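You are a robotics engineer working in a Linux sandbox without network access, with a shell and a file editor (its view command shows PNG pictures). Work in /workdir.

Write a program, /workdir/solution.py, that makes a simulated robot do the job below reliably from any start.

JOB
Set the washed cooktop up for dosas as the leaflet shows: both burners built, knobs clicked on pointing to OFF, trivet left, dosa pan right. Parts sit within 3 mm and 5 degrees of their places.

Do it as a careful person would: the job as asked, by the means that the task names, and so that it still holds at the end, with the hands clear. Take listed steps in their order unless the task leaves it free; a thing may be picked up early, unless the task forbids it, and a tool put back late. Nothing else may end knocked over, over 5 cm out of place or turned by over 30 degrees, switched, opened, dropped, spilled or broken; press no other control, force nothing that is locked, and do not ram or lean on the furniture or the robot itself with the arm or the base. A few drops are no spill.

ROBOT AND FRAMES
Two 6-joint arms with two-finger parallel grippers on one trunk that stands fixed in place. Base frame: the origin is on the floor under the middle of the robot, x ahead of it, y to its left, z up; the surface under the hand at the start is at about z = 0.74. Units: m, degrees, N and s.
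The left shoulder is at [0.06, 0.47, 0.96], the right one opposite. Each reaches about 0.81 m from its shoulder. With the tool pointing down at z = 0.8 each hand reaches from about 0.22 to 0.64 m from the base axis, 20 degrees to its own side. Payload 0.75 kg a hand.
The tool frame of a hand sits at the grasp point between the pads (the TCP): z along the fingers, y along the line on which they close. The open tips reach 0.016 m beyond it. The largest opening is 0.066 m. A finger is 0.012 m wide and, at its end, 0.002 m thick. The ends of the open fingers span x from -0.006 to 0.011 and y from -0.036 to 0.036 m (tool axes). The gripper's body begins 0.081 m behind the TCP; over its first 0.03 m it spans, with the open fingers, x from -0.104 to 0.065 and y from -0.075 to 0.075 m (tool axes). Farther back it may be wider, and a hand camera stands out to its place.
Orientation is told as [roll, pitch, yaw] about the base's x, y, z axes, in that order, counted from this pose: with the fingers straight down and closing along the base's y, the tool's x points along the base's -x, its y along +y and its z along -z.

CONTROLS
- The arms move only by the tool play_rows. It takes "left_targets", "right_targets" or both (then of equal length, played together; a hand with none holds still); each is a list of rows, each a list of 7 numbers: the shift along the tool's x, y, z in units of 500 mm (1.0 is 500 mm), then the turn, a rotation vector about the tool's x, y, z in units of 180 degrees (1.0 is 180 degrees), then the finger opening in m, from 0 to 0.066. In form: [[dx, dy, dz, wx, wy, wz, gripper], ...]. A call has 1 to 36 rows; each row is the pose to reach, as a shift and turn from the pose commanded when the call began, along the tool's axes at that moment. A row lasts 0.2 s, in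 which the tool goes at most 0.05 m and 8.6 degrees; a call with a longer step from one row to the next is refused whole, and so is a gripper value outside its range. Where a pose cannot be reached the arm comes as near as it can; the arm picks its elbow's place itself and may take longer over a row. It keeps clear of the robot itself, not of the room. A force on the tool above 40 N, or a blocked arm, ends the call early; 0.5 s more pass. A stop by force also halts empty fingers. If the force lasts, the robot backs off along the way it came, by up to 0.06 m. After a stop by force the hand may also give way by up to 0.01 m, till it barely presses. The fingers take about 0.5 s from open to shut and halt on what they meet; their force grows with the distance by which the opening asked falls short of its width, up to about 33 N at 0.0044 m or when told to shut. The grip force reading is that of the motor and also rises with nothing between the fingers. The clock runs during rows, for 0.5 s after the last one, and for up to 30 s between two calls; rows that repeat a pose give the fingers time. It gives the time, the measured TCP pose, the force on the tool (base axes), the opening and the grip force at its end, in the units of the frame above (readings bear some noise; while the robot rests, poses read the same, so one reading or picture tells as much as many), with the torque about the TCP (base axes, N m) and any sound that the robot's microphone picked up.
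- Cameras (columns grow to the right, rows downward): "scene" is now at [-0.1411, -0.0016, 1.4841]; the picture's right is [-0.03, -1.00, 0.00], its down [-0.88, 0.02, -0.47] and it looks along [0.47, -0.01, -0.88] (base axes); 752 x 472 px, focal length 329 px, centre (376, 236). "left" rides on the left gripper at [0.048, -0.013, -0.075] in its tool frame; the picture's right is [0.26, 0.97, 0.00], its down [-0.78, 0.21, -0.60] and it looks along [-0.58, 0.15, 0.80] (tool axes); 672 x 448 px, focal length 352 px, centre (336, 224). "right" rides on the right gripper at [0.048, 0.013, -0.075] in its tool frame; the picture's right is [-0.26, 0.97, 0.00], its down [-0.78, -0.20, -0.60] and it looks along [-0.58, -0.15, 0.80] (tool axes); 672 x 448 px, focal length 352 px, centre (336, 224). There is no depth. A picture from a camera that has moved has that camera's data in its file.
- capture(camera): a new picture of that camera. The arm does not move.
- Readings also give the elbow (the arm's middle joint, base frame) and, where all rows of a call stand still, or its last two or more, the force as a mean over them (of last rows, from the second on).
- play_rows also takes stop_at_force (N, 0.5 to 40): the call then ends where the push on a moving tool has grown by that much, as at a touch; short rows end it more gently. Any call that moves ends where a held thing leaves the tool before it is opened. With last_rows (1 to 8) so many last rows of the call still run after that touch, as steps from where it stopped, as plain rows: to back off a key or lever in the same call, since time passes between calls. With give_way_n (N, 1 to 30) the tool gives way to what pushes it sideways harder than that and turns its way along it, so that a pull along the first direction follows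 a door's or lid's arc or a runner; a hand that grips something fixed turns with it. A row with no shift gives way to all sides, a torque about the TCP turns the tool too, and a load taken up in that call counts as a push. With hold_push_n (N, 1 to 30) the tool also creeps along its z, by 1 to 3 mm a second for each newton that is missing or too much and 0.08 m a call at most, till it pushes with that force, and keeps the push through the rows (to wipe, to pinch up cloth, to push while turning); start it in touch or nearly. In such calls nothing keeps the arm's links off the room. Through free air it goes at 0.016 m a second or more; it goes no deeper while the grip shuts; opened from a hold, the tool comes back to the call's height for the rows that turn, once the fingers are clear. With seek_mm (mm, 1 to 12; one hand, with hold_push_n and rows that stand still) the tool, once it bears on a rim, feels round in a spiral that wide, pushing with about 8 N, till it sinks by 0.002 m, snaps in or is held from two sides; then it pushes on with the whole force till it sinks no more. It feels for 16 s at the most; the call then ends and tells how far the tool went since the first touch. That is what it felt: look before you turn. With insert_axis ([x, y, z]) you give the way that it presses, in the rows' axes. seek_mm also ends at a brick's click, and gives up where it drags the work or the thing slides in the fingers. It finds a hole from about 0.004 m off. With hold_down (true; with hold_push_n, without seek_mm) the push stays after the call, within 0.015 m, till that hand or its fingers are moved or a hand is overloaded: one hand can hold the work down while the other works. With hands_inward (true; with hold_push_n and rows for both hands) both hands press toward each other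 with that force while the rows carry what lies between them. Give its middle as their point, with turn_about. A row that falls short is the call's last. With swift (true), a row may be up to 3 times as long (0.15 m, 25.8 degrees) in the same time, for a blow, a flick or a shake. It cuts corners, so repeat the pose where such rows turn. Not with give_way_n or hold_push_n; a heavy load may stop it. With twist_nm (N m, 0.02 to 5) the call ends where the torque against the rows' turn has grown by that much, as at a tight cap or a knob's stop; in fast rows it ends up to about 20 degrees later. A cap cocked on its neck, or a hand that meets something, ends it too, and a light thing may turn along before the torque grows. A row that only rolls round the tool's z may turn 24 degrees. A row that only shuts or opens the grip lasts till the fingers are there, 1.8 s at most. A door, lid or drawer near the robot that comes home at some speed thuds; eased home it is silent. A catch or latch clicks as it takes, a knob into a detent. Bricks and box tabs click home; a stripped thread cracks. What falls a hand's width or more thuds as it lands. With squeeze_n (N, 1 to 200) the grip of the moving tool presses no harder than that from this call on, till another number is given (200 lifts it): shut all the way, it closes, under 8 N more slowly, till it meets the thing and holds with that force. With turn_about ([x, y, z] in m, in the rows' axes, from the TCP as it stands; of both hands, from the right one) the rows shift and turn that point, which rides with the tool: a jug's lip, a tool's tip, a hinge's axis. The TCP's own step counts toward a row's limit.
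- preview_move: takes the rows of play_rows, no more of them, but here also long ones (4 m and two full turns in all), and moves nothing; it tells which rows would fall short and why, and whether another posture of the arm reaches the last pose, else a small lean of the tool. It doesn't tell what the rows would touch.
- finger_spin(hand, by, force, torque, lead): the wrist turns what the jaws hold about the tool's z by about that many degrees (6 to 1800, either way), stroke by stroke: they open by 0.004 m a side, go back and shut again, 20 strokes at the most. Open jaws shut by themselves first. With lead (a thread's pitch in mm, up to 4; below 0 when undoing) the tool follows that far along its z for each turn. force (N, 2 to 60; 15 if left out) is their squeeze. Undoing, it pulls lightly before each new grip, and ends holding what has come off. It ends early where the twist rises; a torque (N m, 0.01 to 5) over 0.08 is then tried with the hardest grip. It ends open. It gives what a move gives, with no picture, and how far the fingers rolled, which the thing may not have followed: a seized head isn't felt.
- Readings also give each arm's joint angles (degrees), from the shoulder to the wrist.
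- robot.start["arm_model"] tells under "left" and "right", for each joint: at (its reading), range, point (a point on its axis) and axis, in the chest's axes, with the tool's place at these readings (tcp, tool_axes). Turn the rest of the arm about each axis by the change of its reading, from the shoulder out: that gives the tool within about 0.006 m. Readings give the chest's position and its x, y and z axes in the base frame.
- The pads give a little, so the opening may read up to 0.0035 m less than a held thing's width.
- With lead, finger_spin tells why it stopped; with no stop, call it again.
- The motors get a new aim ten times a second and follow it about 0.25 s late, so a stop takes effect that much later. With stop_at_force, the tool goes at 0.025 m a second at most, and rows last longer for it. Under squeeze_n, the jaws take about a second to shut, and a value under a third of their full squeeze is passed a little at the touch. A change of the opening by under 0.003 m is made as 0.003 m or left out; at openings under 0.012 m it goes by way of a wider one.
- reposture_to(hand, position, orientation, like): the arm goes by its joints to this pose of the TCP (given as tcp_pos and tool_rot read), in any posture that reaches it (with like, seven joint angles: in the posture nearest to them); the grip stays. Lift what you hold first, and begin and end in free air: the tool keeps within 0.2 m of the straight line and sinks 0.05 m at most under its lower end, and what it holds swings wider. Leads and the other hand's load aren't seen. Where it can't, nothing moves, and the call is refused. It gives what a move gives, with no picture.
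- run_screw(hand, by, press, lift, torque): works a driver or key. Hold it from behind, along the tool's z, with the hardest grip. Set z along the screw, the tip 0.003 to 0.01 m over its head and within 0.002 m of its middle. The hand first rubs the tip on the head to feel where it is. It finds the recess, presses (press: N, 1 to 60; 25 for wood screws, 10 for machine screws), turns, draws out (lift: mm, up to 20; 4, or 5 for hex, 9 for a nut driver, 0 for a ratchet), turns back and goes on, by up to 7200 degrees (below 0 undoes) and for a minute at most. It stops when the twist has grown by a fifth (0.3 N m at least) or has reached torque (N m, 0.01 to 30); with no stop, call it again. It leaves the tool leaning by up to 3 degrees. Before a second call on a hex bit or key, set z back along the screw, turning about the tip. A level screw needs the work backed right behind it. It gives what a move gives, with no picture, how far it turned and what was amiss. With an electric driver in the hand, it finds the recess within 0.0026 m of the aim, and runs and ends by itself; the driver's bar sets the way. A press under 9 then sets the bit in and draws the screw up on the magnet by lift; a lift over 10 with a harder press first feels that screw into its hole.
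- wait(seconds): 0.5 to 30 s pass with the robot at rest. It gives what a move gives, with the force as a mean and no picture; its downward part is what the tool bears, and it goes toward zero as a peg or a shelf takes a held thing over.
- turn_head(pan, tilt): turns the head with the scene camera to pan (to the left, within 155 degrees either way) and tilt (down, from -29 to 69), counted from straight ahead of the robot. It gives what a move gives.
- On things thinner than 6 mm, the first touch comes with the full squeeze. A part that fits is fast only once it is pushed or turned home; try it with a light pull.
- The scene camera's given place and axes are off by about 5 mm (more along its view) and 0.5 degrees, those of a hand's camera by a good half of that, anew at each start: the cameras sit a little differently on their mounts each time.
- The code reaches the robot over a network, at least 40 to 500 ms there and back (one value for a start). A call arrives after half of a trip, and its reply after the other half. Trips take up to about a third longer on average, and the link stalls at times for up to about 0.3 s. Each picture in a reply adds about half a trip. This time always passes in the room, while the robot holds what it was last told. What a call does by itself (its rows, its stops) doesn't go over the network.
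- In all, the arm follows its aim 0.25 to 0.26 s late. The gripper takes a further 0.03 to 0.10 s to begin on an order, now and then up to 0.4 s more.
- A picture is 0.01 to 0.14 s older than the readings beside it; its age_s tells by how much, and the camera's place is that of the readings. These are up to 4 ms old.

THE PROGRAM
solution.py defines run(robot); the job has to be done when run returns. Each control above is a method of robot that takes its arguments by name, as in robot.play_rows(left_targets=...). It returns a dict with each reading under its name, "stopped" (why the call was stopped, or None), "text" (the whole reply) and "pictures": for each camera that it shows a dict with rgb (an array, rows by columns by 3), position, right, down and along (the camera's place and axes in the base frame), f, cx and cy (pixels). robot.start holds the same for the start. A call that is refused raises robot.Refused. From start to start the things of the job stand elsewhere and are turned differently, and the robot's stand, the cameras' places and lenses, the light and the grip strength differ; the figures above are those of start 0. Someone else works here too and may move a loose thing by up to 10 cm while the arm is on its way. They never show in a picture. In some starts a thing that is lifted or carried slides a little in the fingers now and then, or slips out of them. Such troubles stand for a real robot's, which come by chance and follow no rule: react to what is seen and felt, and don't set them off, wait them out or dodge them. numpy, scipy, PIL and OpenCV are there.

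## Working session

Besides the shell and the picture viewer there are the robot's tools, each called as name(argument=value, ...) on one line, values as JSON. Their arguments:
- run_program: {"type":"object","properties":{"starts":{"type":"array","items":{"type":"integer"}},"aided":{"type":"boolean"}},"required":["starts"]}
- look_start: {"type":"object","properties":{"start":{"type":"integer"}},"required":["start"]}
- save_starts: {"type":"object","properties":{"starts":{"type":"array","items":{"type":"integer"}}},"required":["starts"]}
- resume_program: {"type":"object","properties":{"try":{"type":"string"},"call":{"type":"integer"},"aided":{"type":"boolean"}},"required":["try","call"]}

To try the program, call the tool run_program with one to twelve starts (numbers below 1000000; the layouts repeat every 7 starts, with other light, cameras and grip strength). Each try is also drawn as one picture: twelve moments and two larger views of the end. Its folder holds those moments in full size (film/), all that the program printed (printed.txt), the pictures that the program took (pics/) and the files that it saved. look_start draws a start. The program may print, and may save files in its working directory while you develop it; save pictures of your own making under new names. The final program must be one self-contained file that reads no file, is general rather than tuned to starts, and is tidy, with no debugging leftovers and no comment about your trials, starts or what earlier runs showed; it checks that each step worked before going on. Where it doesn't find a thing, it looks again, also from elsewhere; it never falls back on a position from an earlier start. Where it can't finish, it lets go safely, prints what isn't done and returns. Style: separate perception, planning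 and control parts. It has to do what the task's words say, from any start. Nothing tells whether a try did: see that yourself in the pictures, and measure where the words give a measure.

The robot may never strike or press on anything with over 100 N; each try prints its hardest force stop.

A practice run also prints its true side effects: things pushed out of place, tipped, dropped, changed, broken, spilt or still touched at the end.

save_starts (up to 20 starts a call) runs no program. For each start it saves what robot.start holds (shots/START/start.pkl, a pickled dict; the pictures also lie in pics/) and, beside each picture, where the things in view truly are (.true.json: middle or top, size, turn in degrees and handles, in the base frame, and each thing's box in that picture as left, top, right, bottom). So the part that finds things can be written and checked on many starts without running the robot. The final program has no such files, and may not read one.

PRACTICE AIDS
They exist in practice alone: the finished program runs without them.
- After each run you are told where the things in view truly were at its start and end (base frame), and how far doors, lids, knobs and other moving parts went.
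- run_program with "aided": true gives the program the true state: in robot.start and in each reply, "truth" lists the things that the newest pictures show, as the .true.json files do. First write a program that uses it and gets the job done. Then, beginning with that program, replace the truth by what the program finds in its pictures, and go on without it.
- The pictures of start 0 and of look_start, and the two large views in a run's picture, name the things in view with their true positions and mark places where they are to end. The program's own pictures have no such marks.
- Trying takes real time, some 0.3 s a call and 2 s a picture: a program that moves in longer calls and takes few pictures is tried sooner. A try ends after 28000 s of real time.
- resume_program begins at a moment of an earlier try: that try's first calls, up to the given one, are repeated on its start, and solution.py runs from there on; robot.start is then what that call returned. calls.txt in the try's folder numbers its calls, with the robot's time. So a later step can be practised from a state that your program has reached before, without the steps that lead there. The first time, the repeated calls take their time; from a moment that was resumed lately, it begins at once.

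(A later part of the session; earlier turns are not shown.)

```bash
cd /workdir; cut -c1-150 runs/012_start2/log.txt | tail -9;  cut -c1-190 runs/012_start12/log.txt | head -75 | grep -v "fit left\|fit right"; grep STOP runs/012_start12/log.txt
```

```text
[16 26s] calibrated left [-0.84  0.12  0.13  2.04 -1.03  2.16 -0.15  0.04] [638.84  -0.91 834.43]
[29 53s] mount right 0.972 [-0.7  -3.69  4.14  0.05  0.1   0.05]
[29 53s]   fit right cooktop  OK sup 0.866 len 360 sur 2.19 [-0.63  6.1   2.52 -1.43 -3.05  1.86] sd [0.17 0.07 0.2  0.08 0.11 0.07]
[29 53s]   fit right cooktop  BAD sup 0.358 len 536 sur 3.49 [-1.5   0.52  0.17 -0.05 -0.21 -0.4 ] sd [0.07 0.08 0.26 0.08 0.13 0.03]
[29 53s]   fit right cooktop  BAD sup 0.91 len 341 sur 7.37 [ 2.84 -3.46 -3.97 -1.51 -1.32 -1.55] sd [0.07 0.05 0.34 0.1  0.06 0.03]
[29 53s]   fit right cooktop  BAD sup 0.942 len 547 sur 6.55 [-0.05 -3.04  0.41 -0.78 -1.53 -1.8 ] sd [0.06 0.05 0.07 0.03 0.03 0.03]
[29 53s]   fit right cooktop  BAD sup 0.963 len 601 sur 6.44 [ 3.12 -5.36 -3.42 -1.54 -1.71 -1.62] sd [0.05 0.05 0.05 0.02 0.03 0.02]
[29 53s]   fit right cooktop  BAD sup 0.887 len 472 sur 6.3 [ 4.8  -5.7  -1.86 -1.12 -1.73 -1.61] sd [0.06 0.08 0.11 0.03 0.04 0.03]
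[29 53s] calibrated right [-1.38  0.11  0.09  2.26  1.66  0.75  0.01  0.01] [637.05  -2.99 834.43]
[4 5s]   fit scene cooktop  OK sup 0.864 len 278 sur 0.916 [-23.3  -16.87  -4.49   0.16   0.11  -0.22] sd [1.05 0.3  1.01 0.18 0.16 0.17]
[16 27s] mount left 0.97 [ 0.4  -0.17  4.43  0.04  0.14  0.05]
[16 27s] calibrated left [ 0.7   0.07 -0.11 -2.14 -0.01  1.68 -0.12  0.  ] [586.38 -46.99 836.59]
[29 54s] mount right 0.974 [ 4.5  -1.93  3.03  0.06 -0.13  0.14]
[29 54s] calibrated right [ 0.22  0.16 -0.12 -0.75 -0.19  2.43  0.08  0.02] [585.   -49.03 834.49]
[165 356s]   settle 0 [ 0.14 -1.37  0.85] [-0.14 -0.33 -0.02]
[166 357s]   settle 1 [-2.76  1.89 -2.48] [-0.07  1.07 -0.03]
[167 358s]   settle 2 [ 1.17 -1.24  1.03] [-0.04 -0.02  0.06]
[168 359s]   settle 3 [ 1.53 -1.47  1.84] [-0.04 -0.62 -0.02]
[169 360s]   settle 4 [ 1.03  0.12 -0.01] [-0.03 -0.42  0.  ]
[170 361s]   settle 5 [-1.59  2.09 -1.49] [ 0.13  0.68 -0.03]
[170 361s] settled False
[170 361s]   settle 0 [-3.59  2.09 -1.49] [ 0.13  0.68 -0.03]
[171 362s]   settle 1 [-1.32  1.37 -1.04] [ 0.14  0.39 -0.03]
[172 363s]   settle 2 [ 1.55 -0.37  0.54] [-0.05 -0.22 -0.03]
[173 364s]   settle 3 [ 1.46 -0.25  0.73] [-0.01 -0.12 -0.23]
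[174 365s]   settle 4 [-0.41  1.95  0.08] [-0.11  0.19  0.17]
[175 366s]   settle 5 [ 0.25 -1.16 -0.07] [-0.01 -0.01  0.16]
[175 366s] settled False
[175 366s]   settle 0 [ 2.25 -3.16 -0.07] [-0.01 -0.01  0.16]
[176 367s]   settle 1 [ 0.47 -1.05 -0.27] [-0.    0.09  0.18]
[177 368s]   settle 2 [-0.55 -0.74  0.46] [ 0.18 -0.22 -0.29]
[178 369s]   settle 3 [-0.6   1.05  0.18] [-0.17  0.07 -0.1 ]
[179 370s]   settle 4 [-0.23 -0.25  0.07] [ 0.03 -0.02 -0.11]
[179 370s] settled True
[179 370s]   settle 0 [ 1.77  3.75 10.07] [ 0.03 -0.02 -0.11]
[180 372s]   settle 1 [-1.19  0.51 -0.97] [-0.01  0.06 -0.01]
[181 373s]   settle 2 [-0.79  0.02 -1.16] [-0.02  0.16 -0.02]
[182 374s]   settle 3 [ 0.22 -1.16  0.78] [ 0.07  0.06 -0.04]
[183 375s]   settle 4 [ 1.09 -1.38  1.94] [ 0.08 -0.43 -0.03]
[184 376s]   settle 5 [-0.17  1.03 -0.33] [0.1  0.17 0.07]
[184 376s] settled False
[184 376s]   settle 0 [-2.17 -0.97  2.17] [0.1  0.17 0.07]
[185 377s]   settle 1 [-0.21 -0.12 -0.17] [-0.06  0.08  0.19]
[185 377s] settled True
[188 380s] press left 19.4 [0.58 1.64] [-0.31 -0.62 -0.5   0.06  0.1  -0.47] [0.32, -1.06, 1.94] [ 0.26 -1.24 -0.94  0.09 -0.29  0.  ]
[190 382s] press left 18.9 [0.97 1.43] [-0.29 -0.51 -0.32  0.06 -0.09 -0.46] [0.4, -1.09, 2.63] [ 0.23 -1.65 -1.2   0.08 -0.34  0.  ]
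[192 384s] press left 18.2 [1.45 1.12] [-0.28 -0.44 -0.11  0.09 -0.27 -0.57] [1.36, -2.31, 7.6] [ 0.27 -4.72 -3.31  0.12 -0.9   0.  ]
[194 386s] press left 18.2 [1.44 1.11] [-0.28 -0.19 -0.09  0.09 -0.44 -0.57] [-0.16, -0.63, 9.58] [ 0.31 -5.63 -3.33  0.13 -0.56  0.  ]
[196 388s] press left 18.2 [1.54 1.11] [-0.27 -0.03  0.11  0.09 -0.8  -0.58] [-0.45, 0.01, 11.72] [ 0.2  -6.81 -3.85  0.11 -0.54  0.  ]
[198 390s] press left 18.1 [1.53 1.1 ] [-0.27  0.22  0.12  0.1  -0.95 -0.58] [-1.11, 1.24, 14.55] [ 0.03 -8.31 -4.41  0.07 -0.43  0.  ]
[200 392s] press left 18.1 [1.62 1.1 ] [-0.26  0.45  0.16  0.06 -1.13 -0.45] [-3.02, 3.24, 16.62] [ 0.12 -9.22 -4.32  0.1  -0.01  0.  ]
[202 394s] press left 18.1 [1.61 1.09] [-0.25  0.71  0.17  0.06 -1.3  -0.46] [-4.25, 4.64, 18.68] [  0.14 -10.22  -4.48   0.11   0.23   0.  ]
[204 396s] press left 18.1 [1.58 1.06] [-0.24  1.1  -0.11  0.02 -1.11 -0.32] [-5.18, 5.85, 20.41] [  0.1  -11.07  -4.63   0.1    0.41   0.  ]
[206 397s] press left 18.1 [1.68 1.06] [-0.23  1.28  0.06  0.02 -1.46 -0.33] [-6.26, 7.26, 22.03] [  0.05 -11.82  -4.66   0.09   0.67   0.  ]
[208 399s] press left 18 [1.66 1.15] [-0.23  1.61 -0.13  0.02 -1.42 -0.31] [-6.89, 8.01, 24.78] [  0.05 -13.32  -5.31   0.1    0.69   0.  ]
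[210 401s] press left 18 [1.75 1.14] [-0.22  1.87 -0.11  0.02 -1.58 -0.31] [-14.0, 16.04, 25.94] [  0.18 -12.84  -2.59   0.11   2.68   0.  ]
[212 403s] press left 18 [1.75 1.04] [-0.22  2.05  0.05  0.03 -1.93 -0.33] [-11.21, 13.41, 28.74] [ -0.07 -14.89  -4.64   0.07   1.79   0.  ]
[214 405s] press left 18.1 [1.74 1.13] [-0.22  2.35  0.    0.03 -2.08 -0.33] [-11.93, 14.59, 30.68] [ -0.2  -15.87  -4.9    0.04   1.93   0.  ]
[216 407s] press left 18.5 [1.82 0.32] [-0.26  2.57  0.13  0.04 -2.23 -0.39] [2.23, -3.13, 0.94] [ 0.19 -0.96 -1.43  0.07 -0.78  0.  ]
[218 409s] press left 18.6 [ 2.1  -0.18] [-0.24  2.73  0.34 -0.09 -2.5  -0.29] [-0.67, 0.36, 1.05] [ 0.16 -0.54 -0.15  0.05  0.08  0.  ]
[222 416s]   settle 0 [-0.92 -1.99 15.81] [ 0.7  -1.56 -0.45]
[223 418s]   settle 1 [-3.37 -1.41 15.84] [ 1.03 -1.96 -0.59]
[224 420s]   settle 2 [ 5.22 -2.32 16.63] [-0.03 -2.98 -0.15]
[225 422s]   settle 3 [-0.68  0.96 12.67] [-0.16 -1.56  0.82]
[226 424s]   settle 4 [-2.44 -1.37 11.57] [ 0.6  -1.28 -0.69]
[227 425s]   settle 5 [-2.    0.21 11.8 ] [ 0.11 -1.28 -0.25]
[227 425s] settled False
[227 425s]   settle 0 [-4.    0.21 11.8 ] [ 0.11 -1.28 -0.25]
[228 427s]   settle 1 [-1.9  -0.25 12.07] [-0.15 -1.58  0.02]
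[229 429s]   settle 2 [-0.04  0.36 13.19] [ 0.23 -1.85  0.2 ]
[381 604s] STOP play_rows stopped in row 1 (right hand): the force on the tool passed its limit at 44 N (the readings are from after the stop); the commanded pose is now the measured one
```

```bash
cd /workdir; ls; ls dev tmp; wc -l dev/*.py
```

```text
dev
pics
runs
shots
solution.py
start0
tmp
dev:
__pycache__
data.py
devlog.py
lib.py
mont.py
p0_geometry.py
p1_edges.py
p2_gripper.py
p3_kinematics.py
p4_shapes.py
p5_world.py
p7_paths.py
p9_arm.py
pa_looks.py
viz.py

tmp:
W0.pkl
a.png
b.png
c.png
cook0.py
cook1.py
cook2.pkl
cook2.py
cook3.pkl
cook3.py
cook4.py
err1.py
err2.py
err2f.py
err3.py
fing0.py
fing1.py
fit1.py
fr1.py
fr2.py
fr3.py
fr4.py
fr5.py
h1.py
k1.py
leaflet.png
m1.py
rect.py
v1.py
v2.py
w1.py
   31 dev/data.py
   26 dev/devlog.py
   96 dev/lib.py
   14 dev/mont.py
  108 dev/p0_geometry.py
  349 dev/p1_edges.py
   58 dev/p2_gripper.py
   66 dev/p3_kinematics.py
   65 dev/p4_shapes.py
  189 dev/p5_world.py
  156 dev/p7_paths.py
  135 dev/p9_arm.py
   74 dev/pa_looks.py
   38 dev/viz.py
 1405 total
```

```bash
cd /workdir/dev; cat p0_geometry.py p1_edges.py
```

```text
import copy
import math
from dataclasses import dataclass

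import cv2
import numpy as np
from scipy.linalg import block_diag
from scipy.spatial.transform import Rotation
from devlog import log, log_fit, log_call, log_save, U6  #dev

# ======================================================================================
# Geometry: poses are 4 x 4 matrices, lengths are in m, named angles in degrees.
# ======================================================================================

MM = 0.001
DEG = np.pi / 180
UP = np.array([0.0, 0.0, 1.0])
FINGERS_DOWN = np.diag([-1.0, 1.0, -1.0])


def turn(vector):
    return cv2.Rodrigues(np.asarray(vector, float))[0]


def turn_vector(matrix):
    return Rotation.from_matrix(matrix).as_rotvec()


def rot_x(angle):
    cos, sin = math.cos(angle * DEG), math.sin(angle * DEG)
    return np.array([[1, 0, 0], [0, cos, -sin], [0, sin, cos]])


def rot_y(angle):
    cos, sin = math.cos(angle * DEG), math.sin(angle * DEG)
    return np.array([[cos, 0, sin], [0, 1, 0], [-sin, 0, cos]])


def rot_z(angle):
    cos, sin = math.cos(angle * DEG), math.sin(angle * DEG)
    return np.array([[cos, -sin, 0], [sin, cos, 0], [0, 0, 1]])


def pose(position=(0, 0, 0), rotation=None):
    matrix = np.eye(4)
    matrix[:3, 3] = position
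    if rotation is not None:
        matrix[:3, :3] = rotation
    return matrix


def flat_pose(x, y, z, yaw=0.0):
    return pose((x, y, z), rot_z(yaw))


def inverse(matrix):
    return pose(-matrix[:3, :3].T @ matrix[:3, 3], matrix[:3, :3].T)


def apply(matrix, points):
    return np.asarray(points) @ matrix[:3, :3].T + matrix[:3, 3]


def shifted(matrix, shift):
    return pose(matrix[:3, 3] + shift, matrix[:3, :3])


def nudge(delta):
    """The pose of a small shift delta[:3] and turn delta[3:]."""
    return pose(delta[:3], turn(delta[3:]))


def difference(first, second):
    """The nudge that leads from the first pose to the second, in the first one's axes."""
    step = inverse(first) @ second
    return np.r_[step[:3, 3], turn_vector(step[:3, :3])]


def yaw_of(matrix):
    return np.arctan2(matrix[1, 0] - matrix[0, 1], matrix[0, 0] + matrix[1, 1]) / DEG


def lean_of(matrix):
    return np.arccos(np.clip(matrix[2, 2], -1, 1)) / DEG


def wrap(angle, period=360.0):
    return (angle + period / 2) % period - period / 2


def norm(vector):
    return float(np.linalg.norm(vector))


def unit(vectors):
    return vectors / np.maximum(np.linalg.norm(vectors, axis=-1, keepdims=True), 1e-12)


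def spread(shift_mm, turn_deg):
    """Covariance of a nudge from its standard deviations (one or three values each)."""
    return np.diag(np.r_[np.broadcast_to(shift_mm, 3) * MM, np.broadcast_to(turn_deg, 3) * DEG] ** 2)


def carry_spread(covariance, frame):
    """The covariance of a nudge of `frame`, as a nudge of the frame in which `frame` is given."""
    axes = frame[:3, :3]
    adjoint = np.block([[axes, np.cross(frame[:3, 3], axes.T).T], [np.zeros((3, 3)), axes]])
    return adjoint @ covariance @ adjoint.T
from p0_geometry import *  #dev

# ======================================================================================
# Perception 1: fitting the outline of a known shape to the edges in a picture.
# ======================================================================================

GREY, YELLOW = 0, 1
DIRECTIONS = 16


@dataclass
class Outline:
    """Edge points of a shape. `sign` is +1 where the picture is brighter on the `out` side,
    -1 where it is darker there and 0 where it may be either."""
    points: np.ndarray
    tangent: np.ndarray
    out: np.ndarray
    sign: np.ndarray
    channel: np.ndarray
    weight: np.ndarray

    @staticmethod
    def of(points, tangent, out, sign, channel=GREY, weight=1.0):
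        count = len(points)
        return Outline(points, np.broadcast_to(tangent, (count, 3)), np.broadcast_to(out, (count, 3)),
                       np.full(count, sign), np.full(count, channel), np.full(count, weight))

    @staticmethod
    def join(outlines):
        return Outline(*(np.concatenate(column) for column in zip(*(vars(o).values() for o in outlines))))

    def __getitem__(self, keep):
        return Outline(*(column[keep] for column in vars(self).values()))

    def __len__(self):
        return len(self.points)

    def moved(self, frame):
        axes = frame[:3, :3].T
        return Outline(apply(frame, self.points), self.tangent @ axes, self.out @ axes,
                       self.sign, self.channel, self.weight)


class Picture:
    """A camera picture; `blocked` marks the pixels that the robot itself covers."""

    def __init__(self, data):
        self.focal = float(data["f"])
        self.centre = np.array([data["cx"] - 0.5, data["cy"] - 0.5])
        left, _, right = np.linalg.svd(np.array([data["right"], data["down"], data["along"]], float).T)
        self.camera = pose(data["position"], left @ right)
        self.prepare(data["rgb"])

    def with_pixels(self, rgb):
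        other = copy.copy(self)
        other.prepare(rgb)
        return other

    def prepare(self, rgb):
        self.rgb = np.uint8(rgb)
        self.height, self.width = self.rgb.shape[:2]
        self.blocked = np.zeros((self.height, self.width), np.uint8)
        colour = self.rgb.astype(np.float32)
        grey = cv2.GaussianBlur(colour @ np.float32([0.33, 0.45, 0.22]), (0, 0), 0.7)
        self.white = float(np.percentile(grey[::4, ::4], 90))
        smooth = cv2.GaussianBlur(colour, (0, 0), 0.9)
        yellow = 200 * (smooth[..., 0] - smooth[..., 2]) / (smooth[..., 0] + smooth[..., 2] + 40)
        self.channels = [grey * np.float32(200 / self.white), yellow]
        self.scales = [cv2.GaussianBlur(self.channels[GREY], (0, 0), 2) * 0.035 + 1.2, np.full_like(yellow, 5.0)]
        self._maps = {}

    def project(self, points):
        """Pixels of points that are given in the camera's frame."""
        return self.centre + self.focal * points[..., :2] / np.maximum(points[..., 2:], 1e-3)

    def rays(self, pixels):
        plane = (np.asarray(pixels, float) - self.centre) / self.focal
        return np.concatenate([plane, np.ones_like(plane[..., :1])], -1)

    def sample(self, image, pixels):
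        flat = np.float32(pixels).reshape(len(pixels), -1, 2)
        values = cv2.remap(image, flat[..., 0], flat[..., 1], cv2.INTER_LINEAR, borderMode=cv2.BORDER_REPLICATE)
        return values.reshape(pixels.shape[:-1])

    def shows(self, pixels, mask=None, border=3):
        column, row = np.rint(np.clip(pixels, -1, 9999)).astype(int).T
        inside = (column >= border) & (column < self.width - border) & (row >= border) & (row < self.height - border)
        mask = self.blocked if mask is None else mask
        return inside & (mask[np.clip(row, 0, self.height - 1), np.clip(column, 0, self.width - 1)] == 0)

    def edge_maps(self, channel, radius):
        """For each direction, how well an edge that faces that way shows within `radius` pixels;
        the second half of the stack is for edges of either sign."""
        if (channel, 0) not in self._maps:
            image = cv2.GaussianBlur(self.channels[channel], (0, 0), 0.7)
            across, down = (cv2.Sobel(image, cv2.CV_32F, *axis, scale=1 / 8) for axis in ((1, 0), (0, 1)))
            size = np.hypot(across, down) + 1e-6
            strength = size ** 2 / (size ** 2 + self.scales[channel] ** 2)
            maps = []
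            for angle in np.arange(DIRECTIONS) * 2 * np.pi / DIRECTIONS:
                facing = (across * np.float32(np.cos(angle)) + down * np.float32(np.sin(angle))) / size
                maps.append(np.uint8(255 * strength * np.clip((facing - 0.82) / 0.14, 0, 1)))
            half = DIRECTIONS // 2
            self._maps[channel, 0] = maps + [np.maximum(maps[i], maps[i + half]) for i in range(half)]
        if (channel, radius) not in self._maps:
            kernel = cv2.getStructuringElement(cv2.MORPH_ELLIPSE, (2 * radius + 1,) * 2)
            self._maps[channel, radius] = np.array([cv2.dilate(m, kernel) for m in self._maps[channel, 0]])
        return self._maps[channel, radius]


@dataclass
class Fit:
    """A shape's pose in the camera's frame, with the share of its outline that was found there."""
    pose: np.ndarray
    covariance: np.ndarray
    support: float = 0.0
    length: float = 0.0
    surprise: float = 0.0

    @property
    def merit(self):
        return self.support - 0.004 * self.surprise ** 2


class Trace:
    """An outline as it falls on the picture: pixels, normals, and their change with a nudge."""

    def __init__(self, picture, outline, placed, mask, step=2.5):
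        points = apply(placed, outline.points)
        pixels = picture.project(points)
        keep = (points[:, 2] > 0.02) & picture.shows(pixels, mask)
        outline, points, pixels = outline[keep], points[keep], pixels[keep]
        depth = points[:, 2]
        slope = np.zeros((len(points), 2, 3))
        slope[:, 0, 0] = slope[:, 1, 1] = 1
        slope[:, :, 2] = -points[:, :2] / depth[:, None]
        slope = (slope * (picture.focal / depth)[:, None, None]) @ placed[:3, :3]
        along = np.einsum("nij,nj->ni", slope, outline.tangent)
        normal = unit(np.c_[along[:, 1], -along[:, 0]])
        normal *= np.where(np.einsum("ni,nij,nj->n", normal, slope, outline.out) < 0, -1, 1)[:, None]
        self.outline, self.pixels, self.normal = outline, pixels, normal
        self.weight = outline.weight * np.minimum(np.linalg.norm(along, axis=1) / step, 1.0)
        self.motion = np.concatenate([slope, np.cross(outline.points[:, None], slope)], axis=2)
        self.across = np.einsum("ni,nij->nj", normal, self.motion)


def nearest_edges(picture, trace, reach):
    """For each point: the offset along its normal to the likeliest edge, and how clear that edge is."""
    offsets = np.arange(-np.ceil(reach) - 2, np.ceil(reach) + 2.1, 0.5)
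    along = trace.normal[:, ::-1] * [1, -1]
    pixels = (trace.pixels[:, None, None] + offsets[None, :, None, None] * trace.normal[:, None, None]
              + np.array([-1.2, 0, 1.2])[None, None, :, None] * along[:, None, None])
    slope = np.zeros((len(pixels), len(offsets) - 2))
    for channel in np.unique(trace.outline.channel):
        these = trace.outline.channel == channel
        profile = picture.sample(picture.channels[channel], pixels[these]).mean(2)
        scale = picture.sample(picture.scales[channel], trace.pixels[these][:, None])
        slope[these] = (profile[:, 2:] - profile[:, :-2]) / scale
    sign = trace.outline.sign[:, None]
    slope = np.where(sign == 0, np.abs(slope), np.maximum(slope * sign, 0))
    slope = cv2.GaussianBlur(slope, (5, 1), 0.9)
    before, middle, after = slope[:, :-2], slope[:, 1:-1], slope[:, 2:]
    place = offsets[2:-2] + 0.25 * (after - before) / np.maximum(2 * middle - before - after, 1e-6)
    clear = np.where((middle >= before) & (middle > after), middle ** 2 / (middle ** 2 + 1), 0)
    best = np.argmax(clear * middle ** 0.25 * np.exp(-(place / reach) ** 2), axis=1)
    rows = np.arange(len(best))
    return np.clip(place[rows, best], -2 * reach, 2 * reach), clear[rows, best]


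def refine(picture, shape, start, expected, covariance, mask=None, reaches=(6, 4, 3, 2, 1.5, 1.5)):
    """Pulls the shape's outline from `start` onto the picture's edges, held by what was expected."""
    placed, stiffness = start, np.linalg.inv(covariance)
    for reach in reaches:
        trace = Trace(picture, shape.outline(inverse(placed)[:3, 3]), placed, mask)
        if len(trace.pixels) < 8:
            return Fit(expected, covariance)
        offset, clear = nearest_edges(picture, trace, reach)
        gone, step = difference(expected, placed), np.zeros(6)
        for _ in range(4):
            miss = offset - trace.across @ step
            weight = trace.weight * clear / (1 + (miss / (0.4 * reach)) ** 2) ** 2 / (0.5 * reach) ** 2
            information = (trace.across.T * weight) @ trace.across + stiffness
            step = np.linalg.solve(information, (trace.across.T * weight) @ offset - stiffness @ gone)
        placed = placed @ nudge(step)
    found = np.minimum(1.6 * clear, 1) * np.exp(-(miss / 1.2) ** 2)
    gone = difference(expected, placed)
    length = float(trace.weight.sum())
    return Fit(placed, np.linalg.inv(information), float(found @ trace.weight) / (length + 5), length,
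               float(np.sqrt(gone @ stiffness @ gone)))


def edge_score(picture, trace, pixels, radius):
    """How well the trace's points lie on edges, for each set of pixels in `pixels`."""
    sign = trace.outline.sign
    facing = trace.normal * np.where(sign < 0, -1, 1)[:, None]
    layer = np.rint(np.arctan2(facing[:, 1], facing[:, 0]) * DIRECTIONS / (2 * np.pi)).astype(int) % DIRECTIONS
    layer = np.where(sign == 0, DIRECTIONS + layer % (DIRECTIONS // 2), layer)
    column = np.clip(np.rint(pixels[..., 0]).astype(np.int32), 0, picture.width - 1)
    row = np.clip(np.rint(pixels[..., 1]).astype(np.int32), 0, picture.height - 1)
    score = np.zeros(len(pixels))
    for channel in np.unique(trace.outline.channel):
        these = trace.outline.channel == channel
        score += picture.edge_maps(channel, radius)[layer[these], row[:, these], column[:, these]] @ trace.weight[these]
    return score / (255 * trace.weight.sum())


def guesses(picture, shape, expected, covariance, mask, count):
    """The poses within the expected spread at which the outline matches best, on a coarse grid."""
    trace = Trace(picture, shape.outline(inverse(expected)[:3, 3]), expected, mask)
    if len(trace.pixels) < 8:
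        return [], 0
    few = np.linspace(0, len(trace.pixels) - 1, min(len(trace.pixels), 160)).astype(int)
    for name in ("outline", "pixels", "normal", "weight", "motion", "across"):
        setattr(trace, name, getattr(trace, name)[few])
    root = np.linalg.cholesky(covariance)
    share = np.sqrt(trace.weight / trace.weight.sum())[:, None]
    _, sizes, axes = np.linalg.svd(share * trace.across @ root, full_matrices=False)
    for radius in (2, 3, 4, 6, 8, 11):
        halves = np.floor(2.6 * sizes / radius + 0.4).astype(int)
        if np.prod(2.0 * halves + 1) < 16000:
            break
    grid = np.stack(np.meshgrid(*(np.arange(-h, h + 1) * radius / max(s, 1e-9) for h, s in zip(halves, sizes))), -1)
    grid = grid.reshape(-1, 6)
    grid = grid[np.linalg.norm(grid, axis=1) < 3.3]
    deltas = grid @ axes @ root.T
    pixels = np.float32(trace.pixels) + (np.float32(deltas) @ np.float32(trace.motion).reshape(-1, 6).T
                                         ).reshape(len(grid), -1, 2)
    score = edge_score(picture, trace, pixels, radius) - 0.006 * (grid ** 2).sum(1)
    best = []
    for _ in range(count):
        index = np.argmax(score)
        if np.isfinite(score[index]):
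            best.append(expected @ nudge(deltas[index]))
        score[np.linalg.norm((grid - grid[index]) * sizes, axis=1) < 1.8 * radius] = -np.inf
    return best, radius


def locate(picture, shape, expected, covariance, mask=None, count=4):
    """Finds the shape near its expected pose (camera frame); `covariance` is in the shape's axes."""
    starts, radius = guesses(picture, shape, expected, covariance, mask, count)
    reaches = [r for r in (14, 10, 7, 5, 3.5) if r <= 1.8 * radius] + [2.5, 2, 1.5, 1.5]
    fits = [refine(picture, shape, start, expected, covariance, mask, reaches) for start in starts]
    return max(fits, key=lambda fit: fit.merit, default=Fit(expected, covariance))


def circle(radius, height, sign, channel=GREY, weight=1.0, step=1.2 * MM, centre=(0, 0), arc=(0, 360)):
    count = int(np.clip(radius * (arc[1] - arc[0]) * DEG / step, 12, 300))
    angle = (arc[0] + (np.arange(count) + 0.5) * (arc[1] - arc[0]) / count) * DEG
    out = np.c_[np.cos(angle), np.sin(angle), 0 * angle]
    tangent = np.cross(UP, out) * radius * (arc[1] - arc[0]) * DEG / count
    return Outline.of(out * radius + [*centre, height], tangent, out, sign, channel, weight)


def segment(first, last, out, sign, channel=GREY, weight=1.0, step=1.2 * MM, trim=0.6 * MM):
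    first, last = np.asarray(first, float), np.asarray(last, float)
    length, along = norm(last - first) - 2 * trim, unit(last - first)
    count = max(1, int(round(length / step)))
    points = first + (trim + (np.arange(count)[:, None] + 0.5) * length / count) * along
    return Outline.of(points, along * length / count, out, sign, channel, weight)


def polygon(corners, sign, **options):
    """The sides of a level polygon whose corners run counter-clockwise."""
    corners = np.asarray(corners, float)
    return Outline.join([segment(a, b, np.cross(b - a, UP), sign, **options)
                         for a, b in zip(corners, np.roll(corners, -1, 0))])


def rectangle(x0, x1, y0, y1, height, sign, **options):
    return polygon([(x0, y0, height), (x1, y0, height), (x1, y1, height), (x0, y1, height)], sign, **options)


def flanks(lower, upper, eye, sign, channel=GREY, weight=1.0, centre=(0, 0)):
    """The two silhouette lines of an upright cone between two (radius, height) pairs."""
    slope = (lower[0] - upper[0]) / (upper[1] - lower[1])
    towards = eye[:2] - centre
    cosine = (lower[0] + slope * (lower[1] - eye[2])) / max(norm(towards), 1e-6)
    lines = []
    for side in (-1, 1) if abs(cosine) < 0.98 else ():
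        angle = np.arctan2(towards[1], towards[0]) + side * np.arccos(cosine)
        out = np.array([np.cos(angle), np.sin(angle), 0])
        ends = [out * radius + [*centre, height] for radius, height in (lower, upper)]
        lines.append(segment(*ends, out + slope * UP, sign, channel, weight, step=MM))
    return lines


def prism(corners, low, high, eye, sign, **options):
    """The silhouette of a counter-clockwise polygon that is drawn out along z."""
    corners = np.asarray(corners, float)
    following = np.roll(corners, -1, 0)
    outs = unit(np.cross(np.c_[following - corners, np.zeros(len(corners))], UP))
    facing = ((eye[:2] - corners) * outs[:, :2]).sum(1) > 0
    lines = []
    for index, (first, last, out) in enumerate(zip(corners, following, outs)):
        for height, cap in ((low, -1), (high, 1)):
            if facing[index] != (cap * (eye[2] - height) > 0) and norm(last - first) > 1.5 * MM:
                lines.append(segment((*first, height), (*last, height), out + cap * UP, sign, **options))
        if facing[index] != facing[index - 1] and high - low > 4 * MM:
            lines.append(segment((*first, low), (*first, high), out + outs[index - 1], sign, **options))
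    return lines


def tube(radius, height, thickness, eye, sign):
    """Both silhouettes of a level ring of round wire."""
    middle = circle(radius, height, sign, step=2 * MM)
    across = unit(np.cross(middle.tangent, eye - middle.points))
    return [Outline.of(middle.points + side * across * thickness / 2, middle.tangent, side * across, sign)
            for side in (-1, 1)]


class Lathe:
    """A body of revolution, from its counter-clockwise (radius, height) profile in mm."""
    CELL = 0.25

    def __init__(self, profile, rims, step=1.2 * MM):
        self.profile = np.array(profile, float) * MM
        self.rims, self.step = rims, step
        cells = np.int32(np.rint(np.array(profile) / self.CELL))
        inside = np.zeros(cells.max(0)[::-1] + 2, np.uint8)
        cv2.fillPoly(inside, [cells], 1)
        self.inside = cv2.erode(inside, np.ones((3, 3), np.uint8))
        self.inside[0] = 0
        self.steps = np.geomspace(1.2 * MM, 2.2 * self.profile.max(), 26)

    def pierced(self, points, directions):
        samples = (points[:, None] + self.steps[:, None] * unit(directions)[:, None]) / (self.CELL * MM)
        row = np.clip(np.rint(samples[..., 2]), 0, self.inside.shape[0] - 1).astype(int)
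        column = np.minimum(np.rint(np.hypot(samples[..., 0], samples[..., 1])), self.inside.shape[1] - 1).astype(int)
        return self.inside[row, column].any(1)

    def outline(self, eye, sign, channel=GREY, inner_weight=0.5):
        """Silhouettes take the given sign and channel; edges within the body may have either sign."""
        sides = np.roll(self.profile, -1, 0) - self.profile
        normals = unit(sides[:, ::-1] * [1, -1])
        lines = []
        for index in self.rims:
            rim = circle(*self.profile[index], sign, channel, step=self.step)
            radial, upward = normals[index] + normals[index - 1]
            rim.out = rim.out * radial + UP * upward
            lines.append(rim)
        for corner, side in zip(self.profile, sides):
            if side[1] > 3 * MM:
                lines += flanks(corner, corner + side, eye, sign, channel)
        edges = Outline.join(lines)
        edges = edges[~self.pierced(edges.points, eye - edges.points)]
        inner = self.pierced(edges.points, edges.points - eye)
        edges.sign[inner], edges.channel[inner] = 0, GREY
        edges.weight[inner] *= inner_weight
        return edges
```

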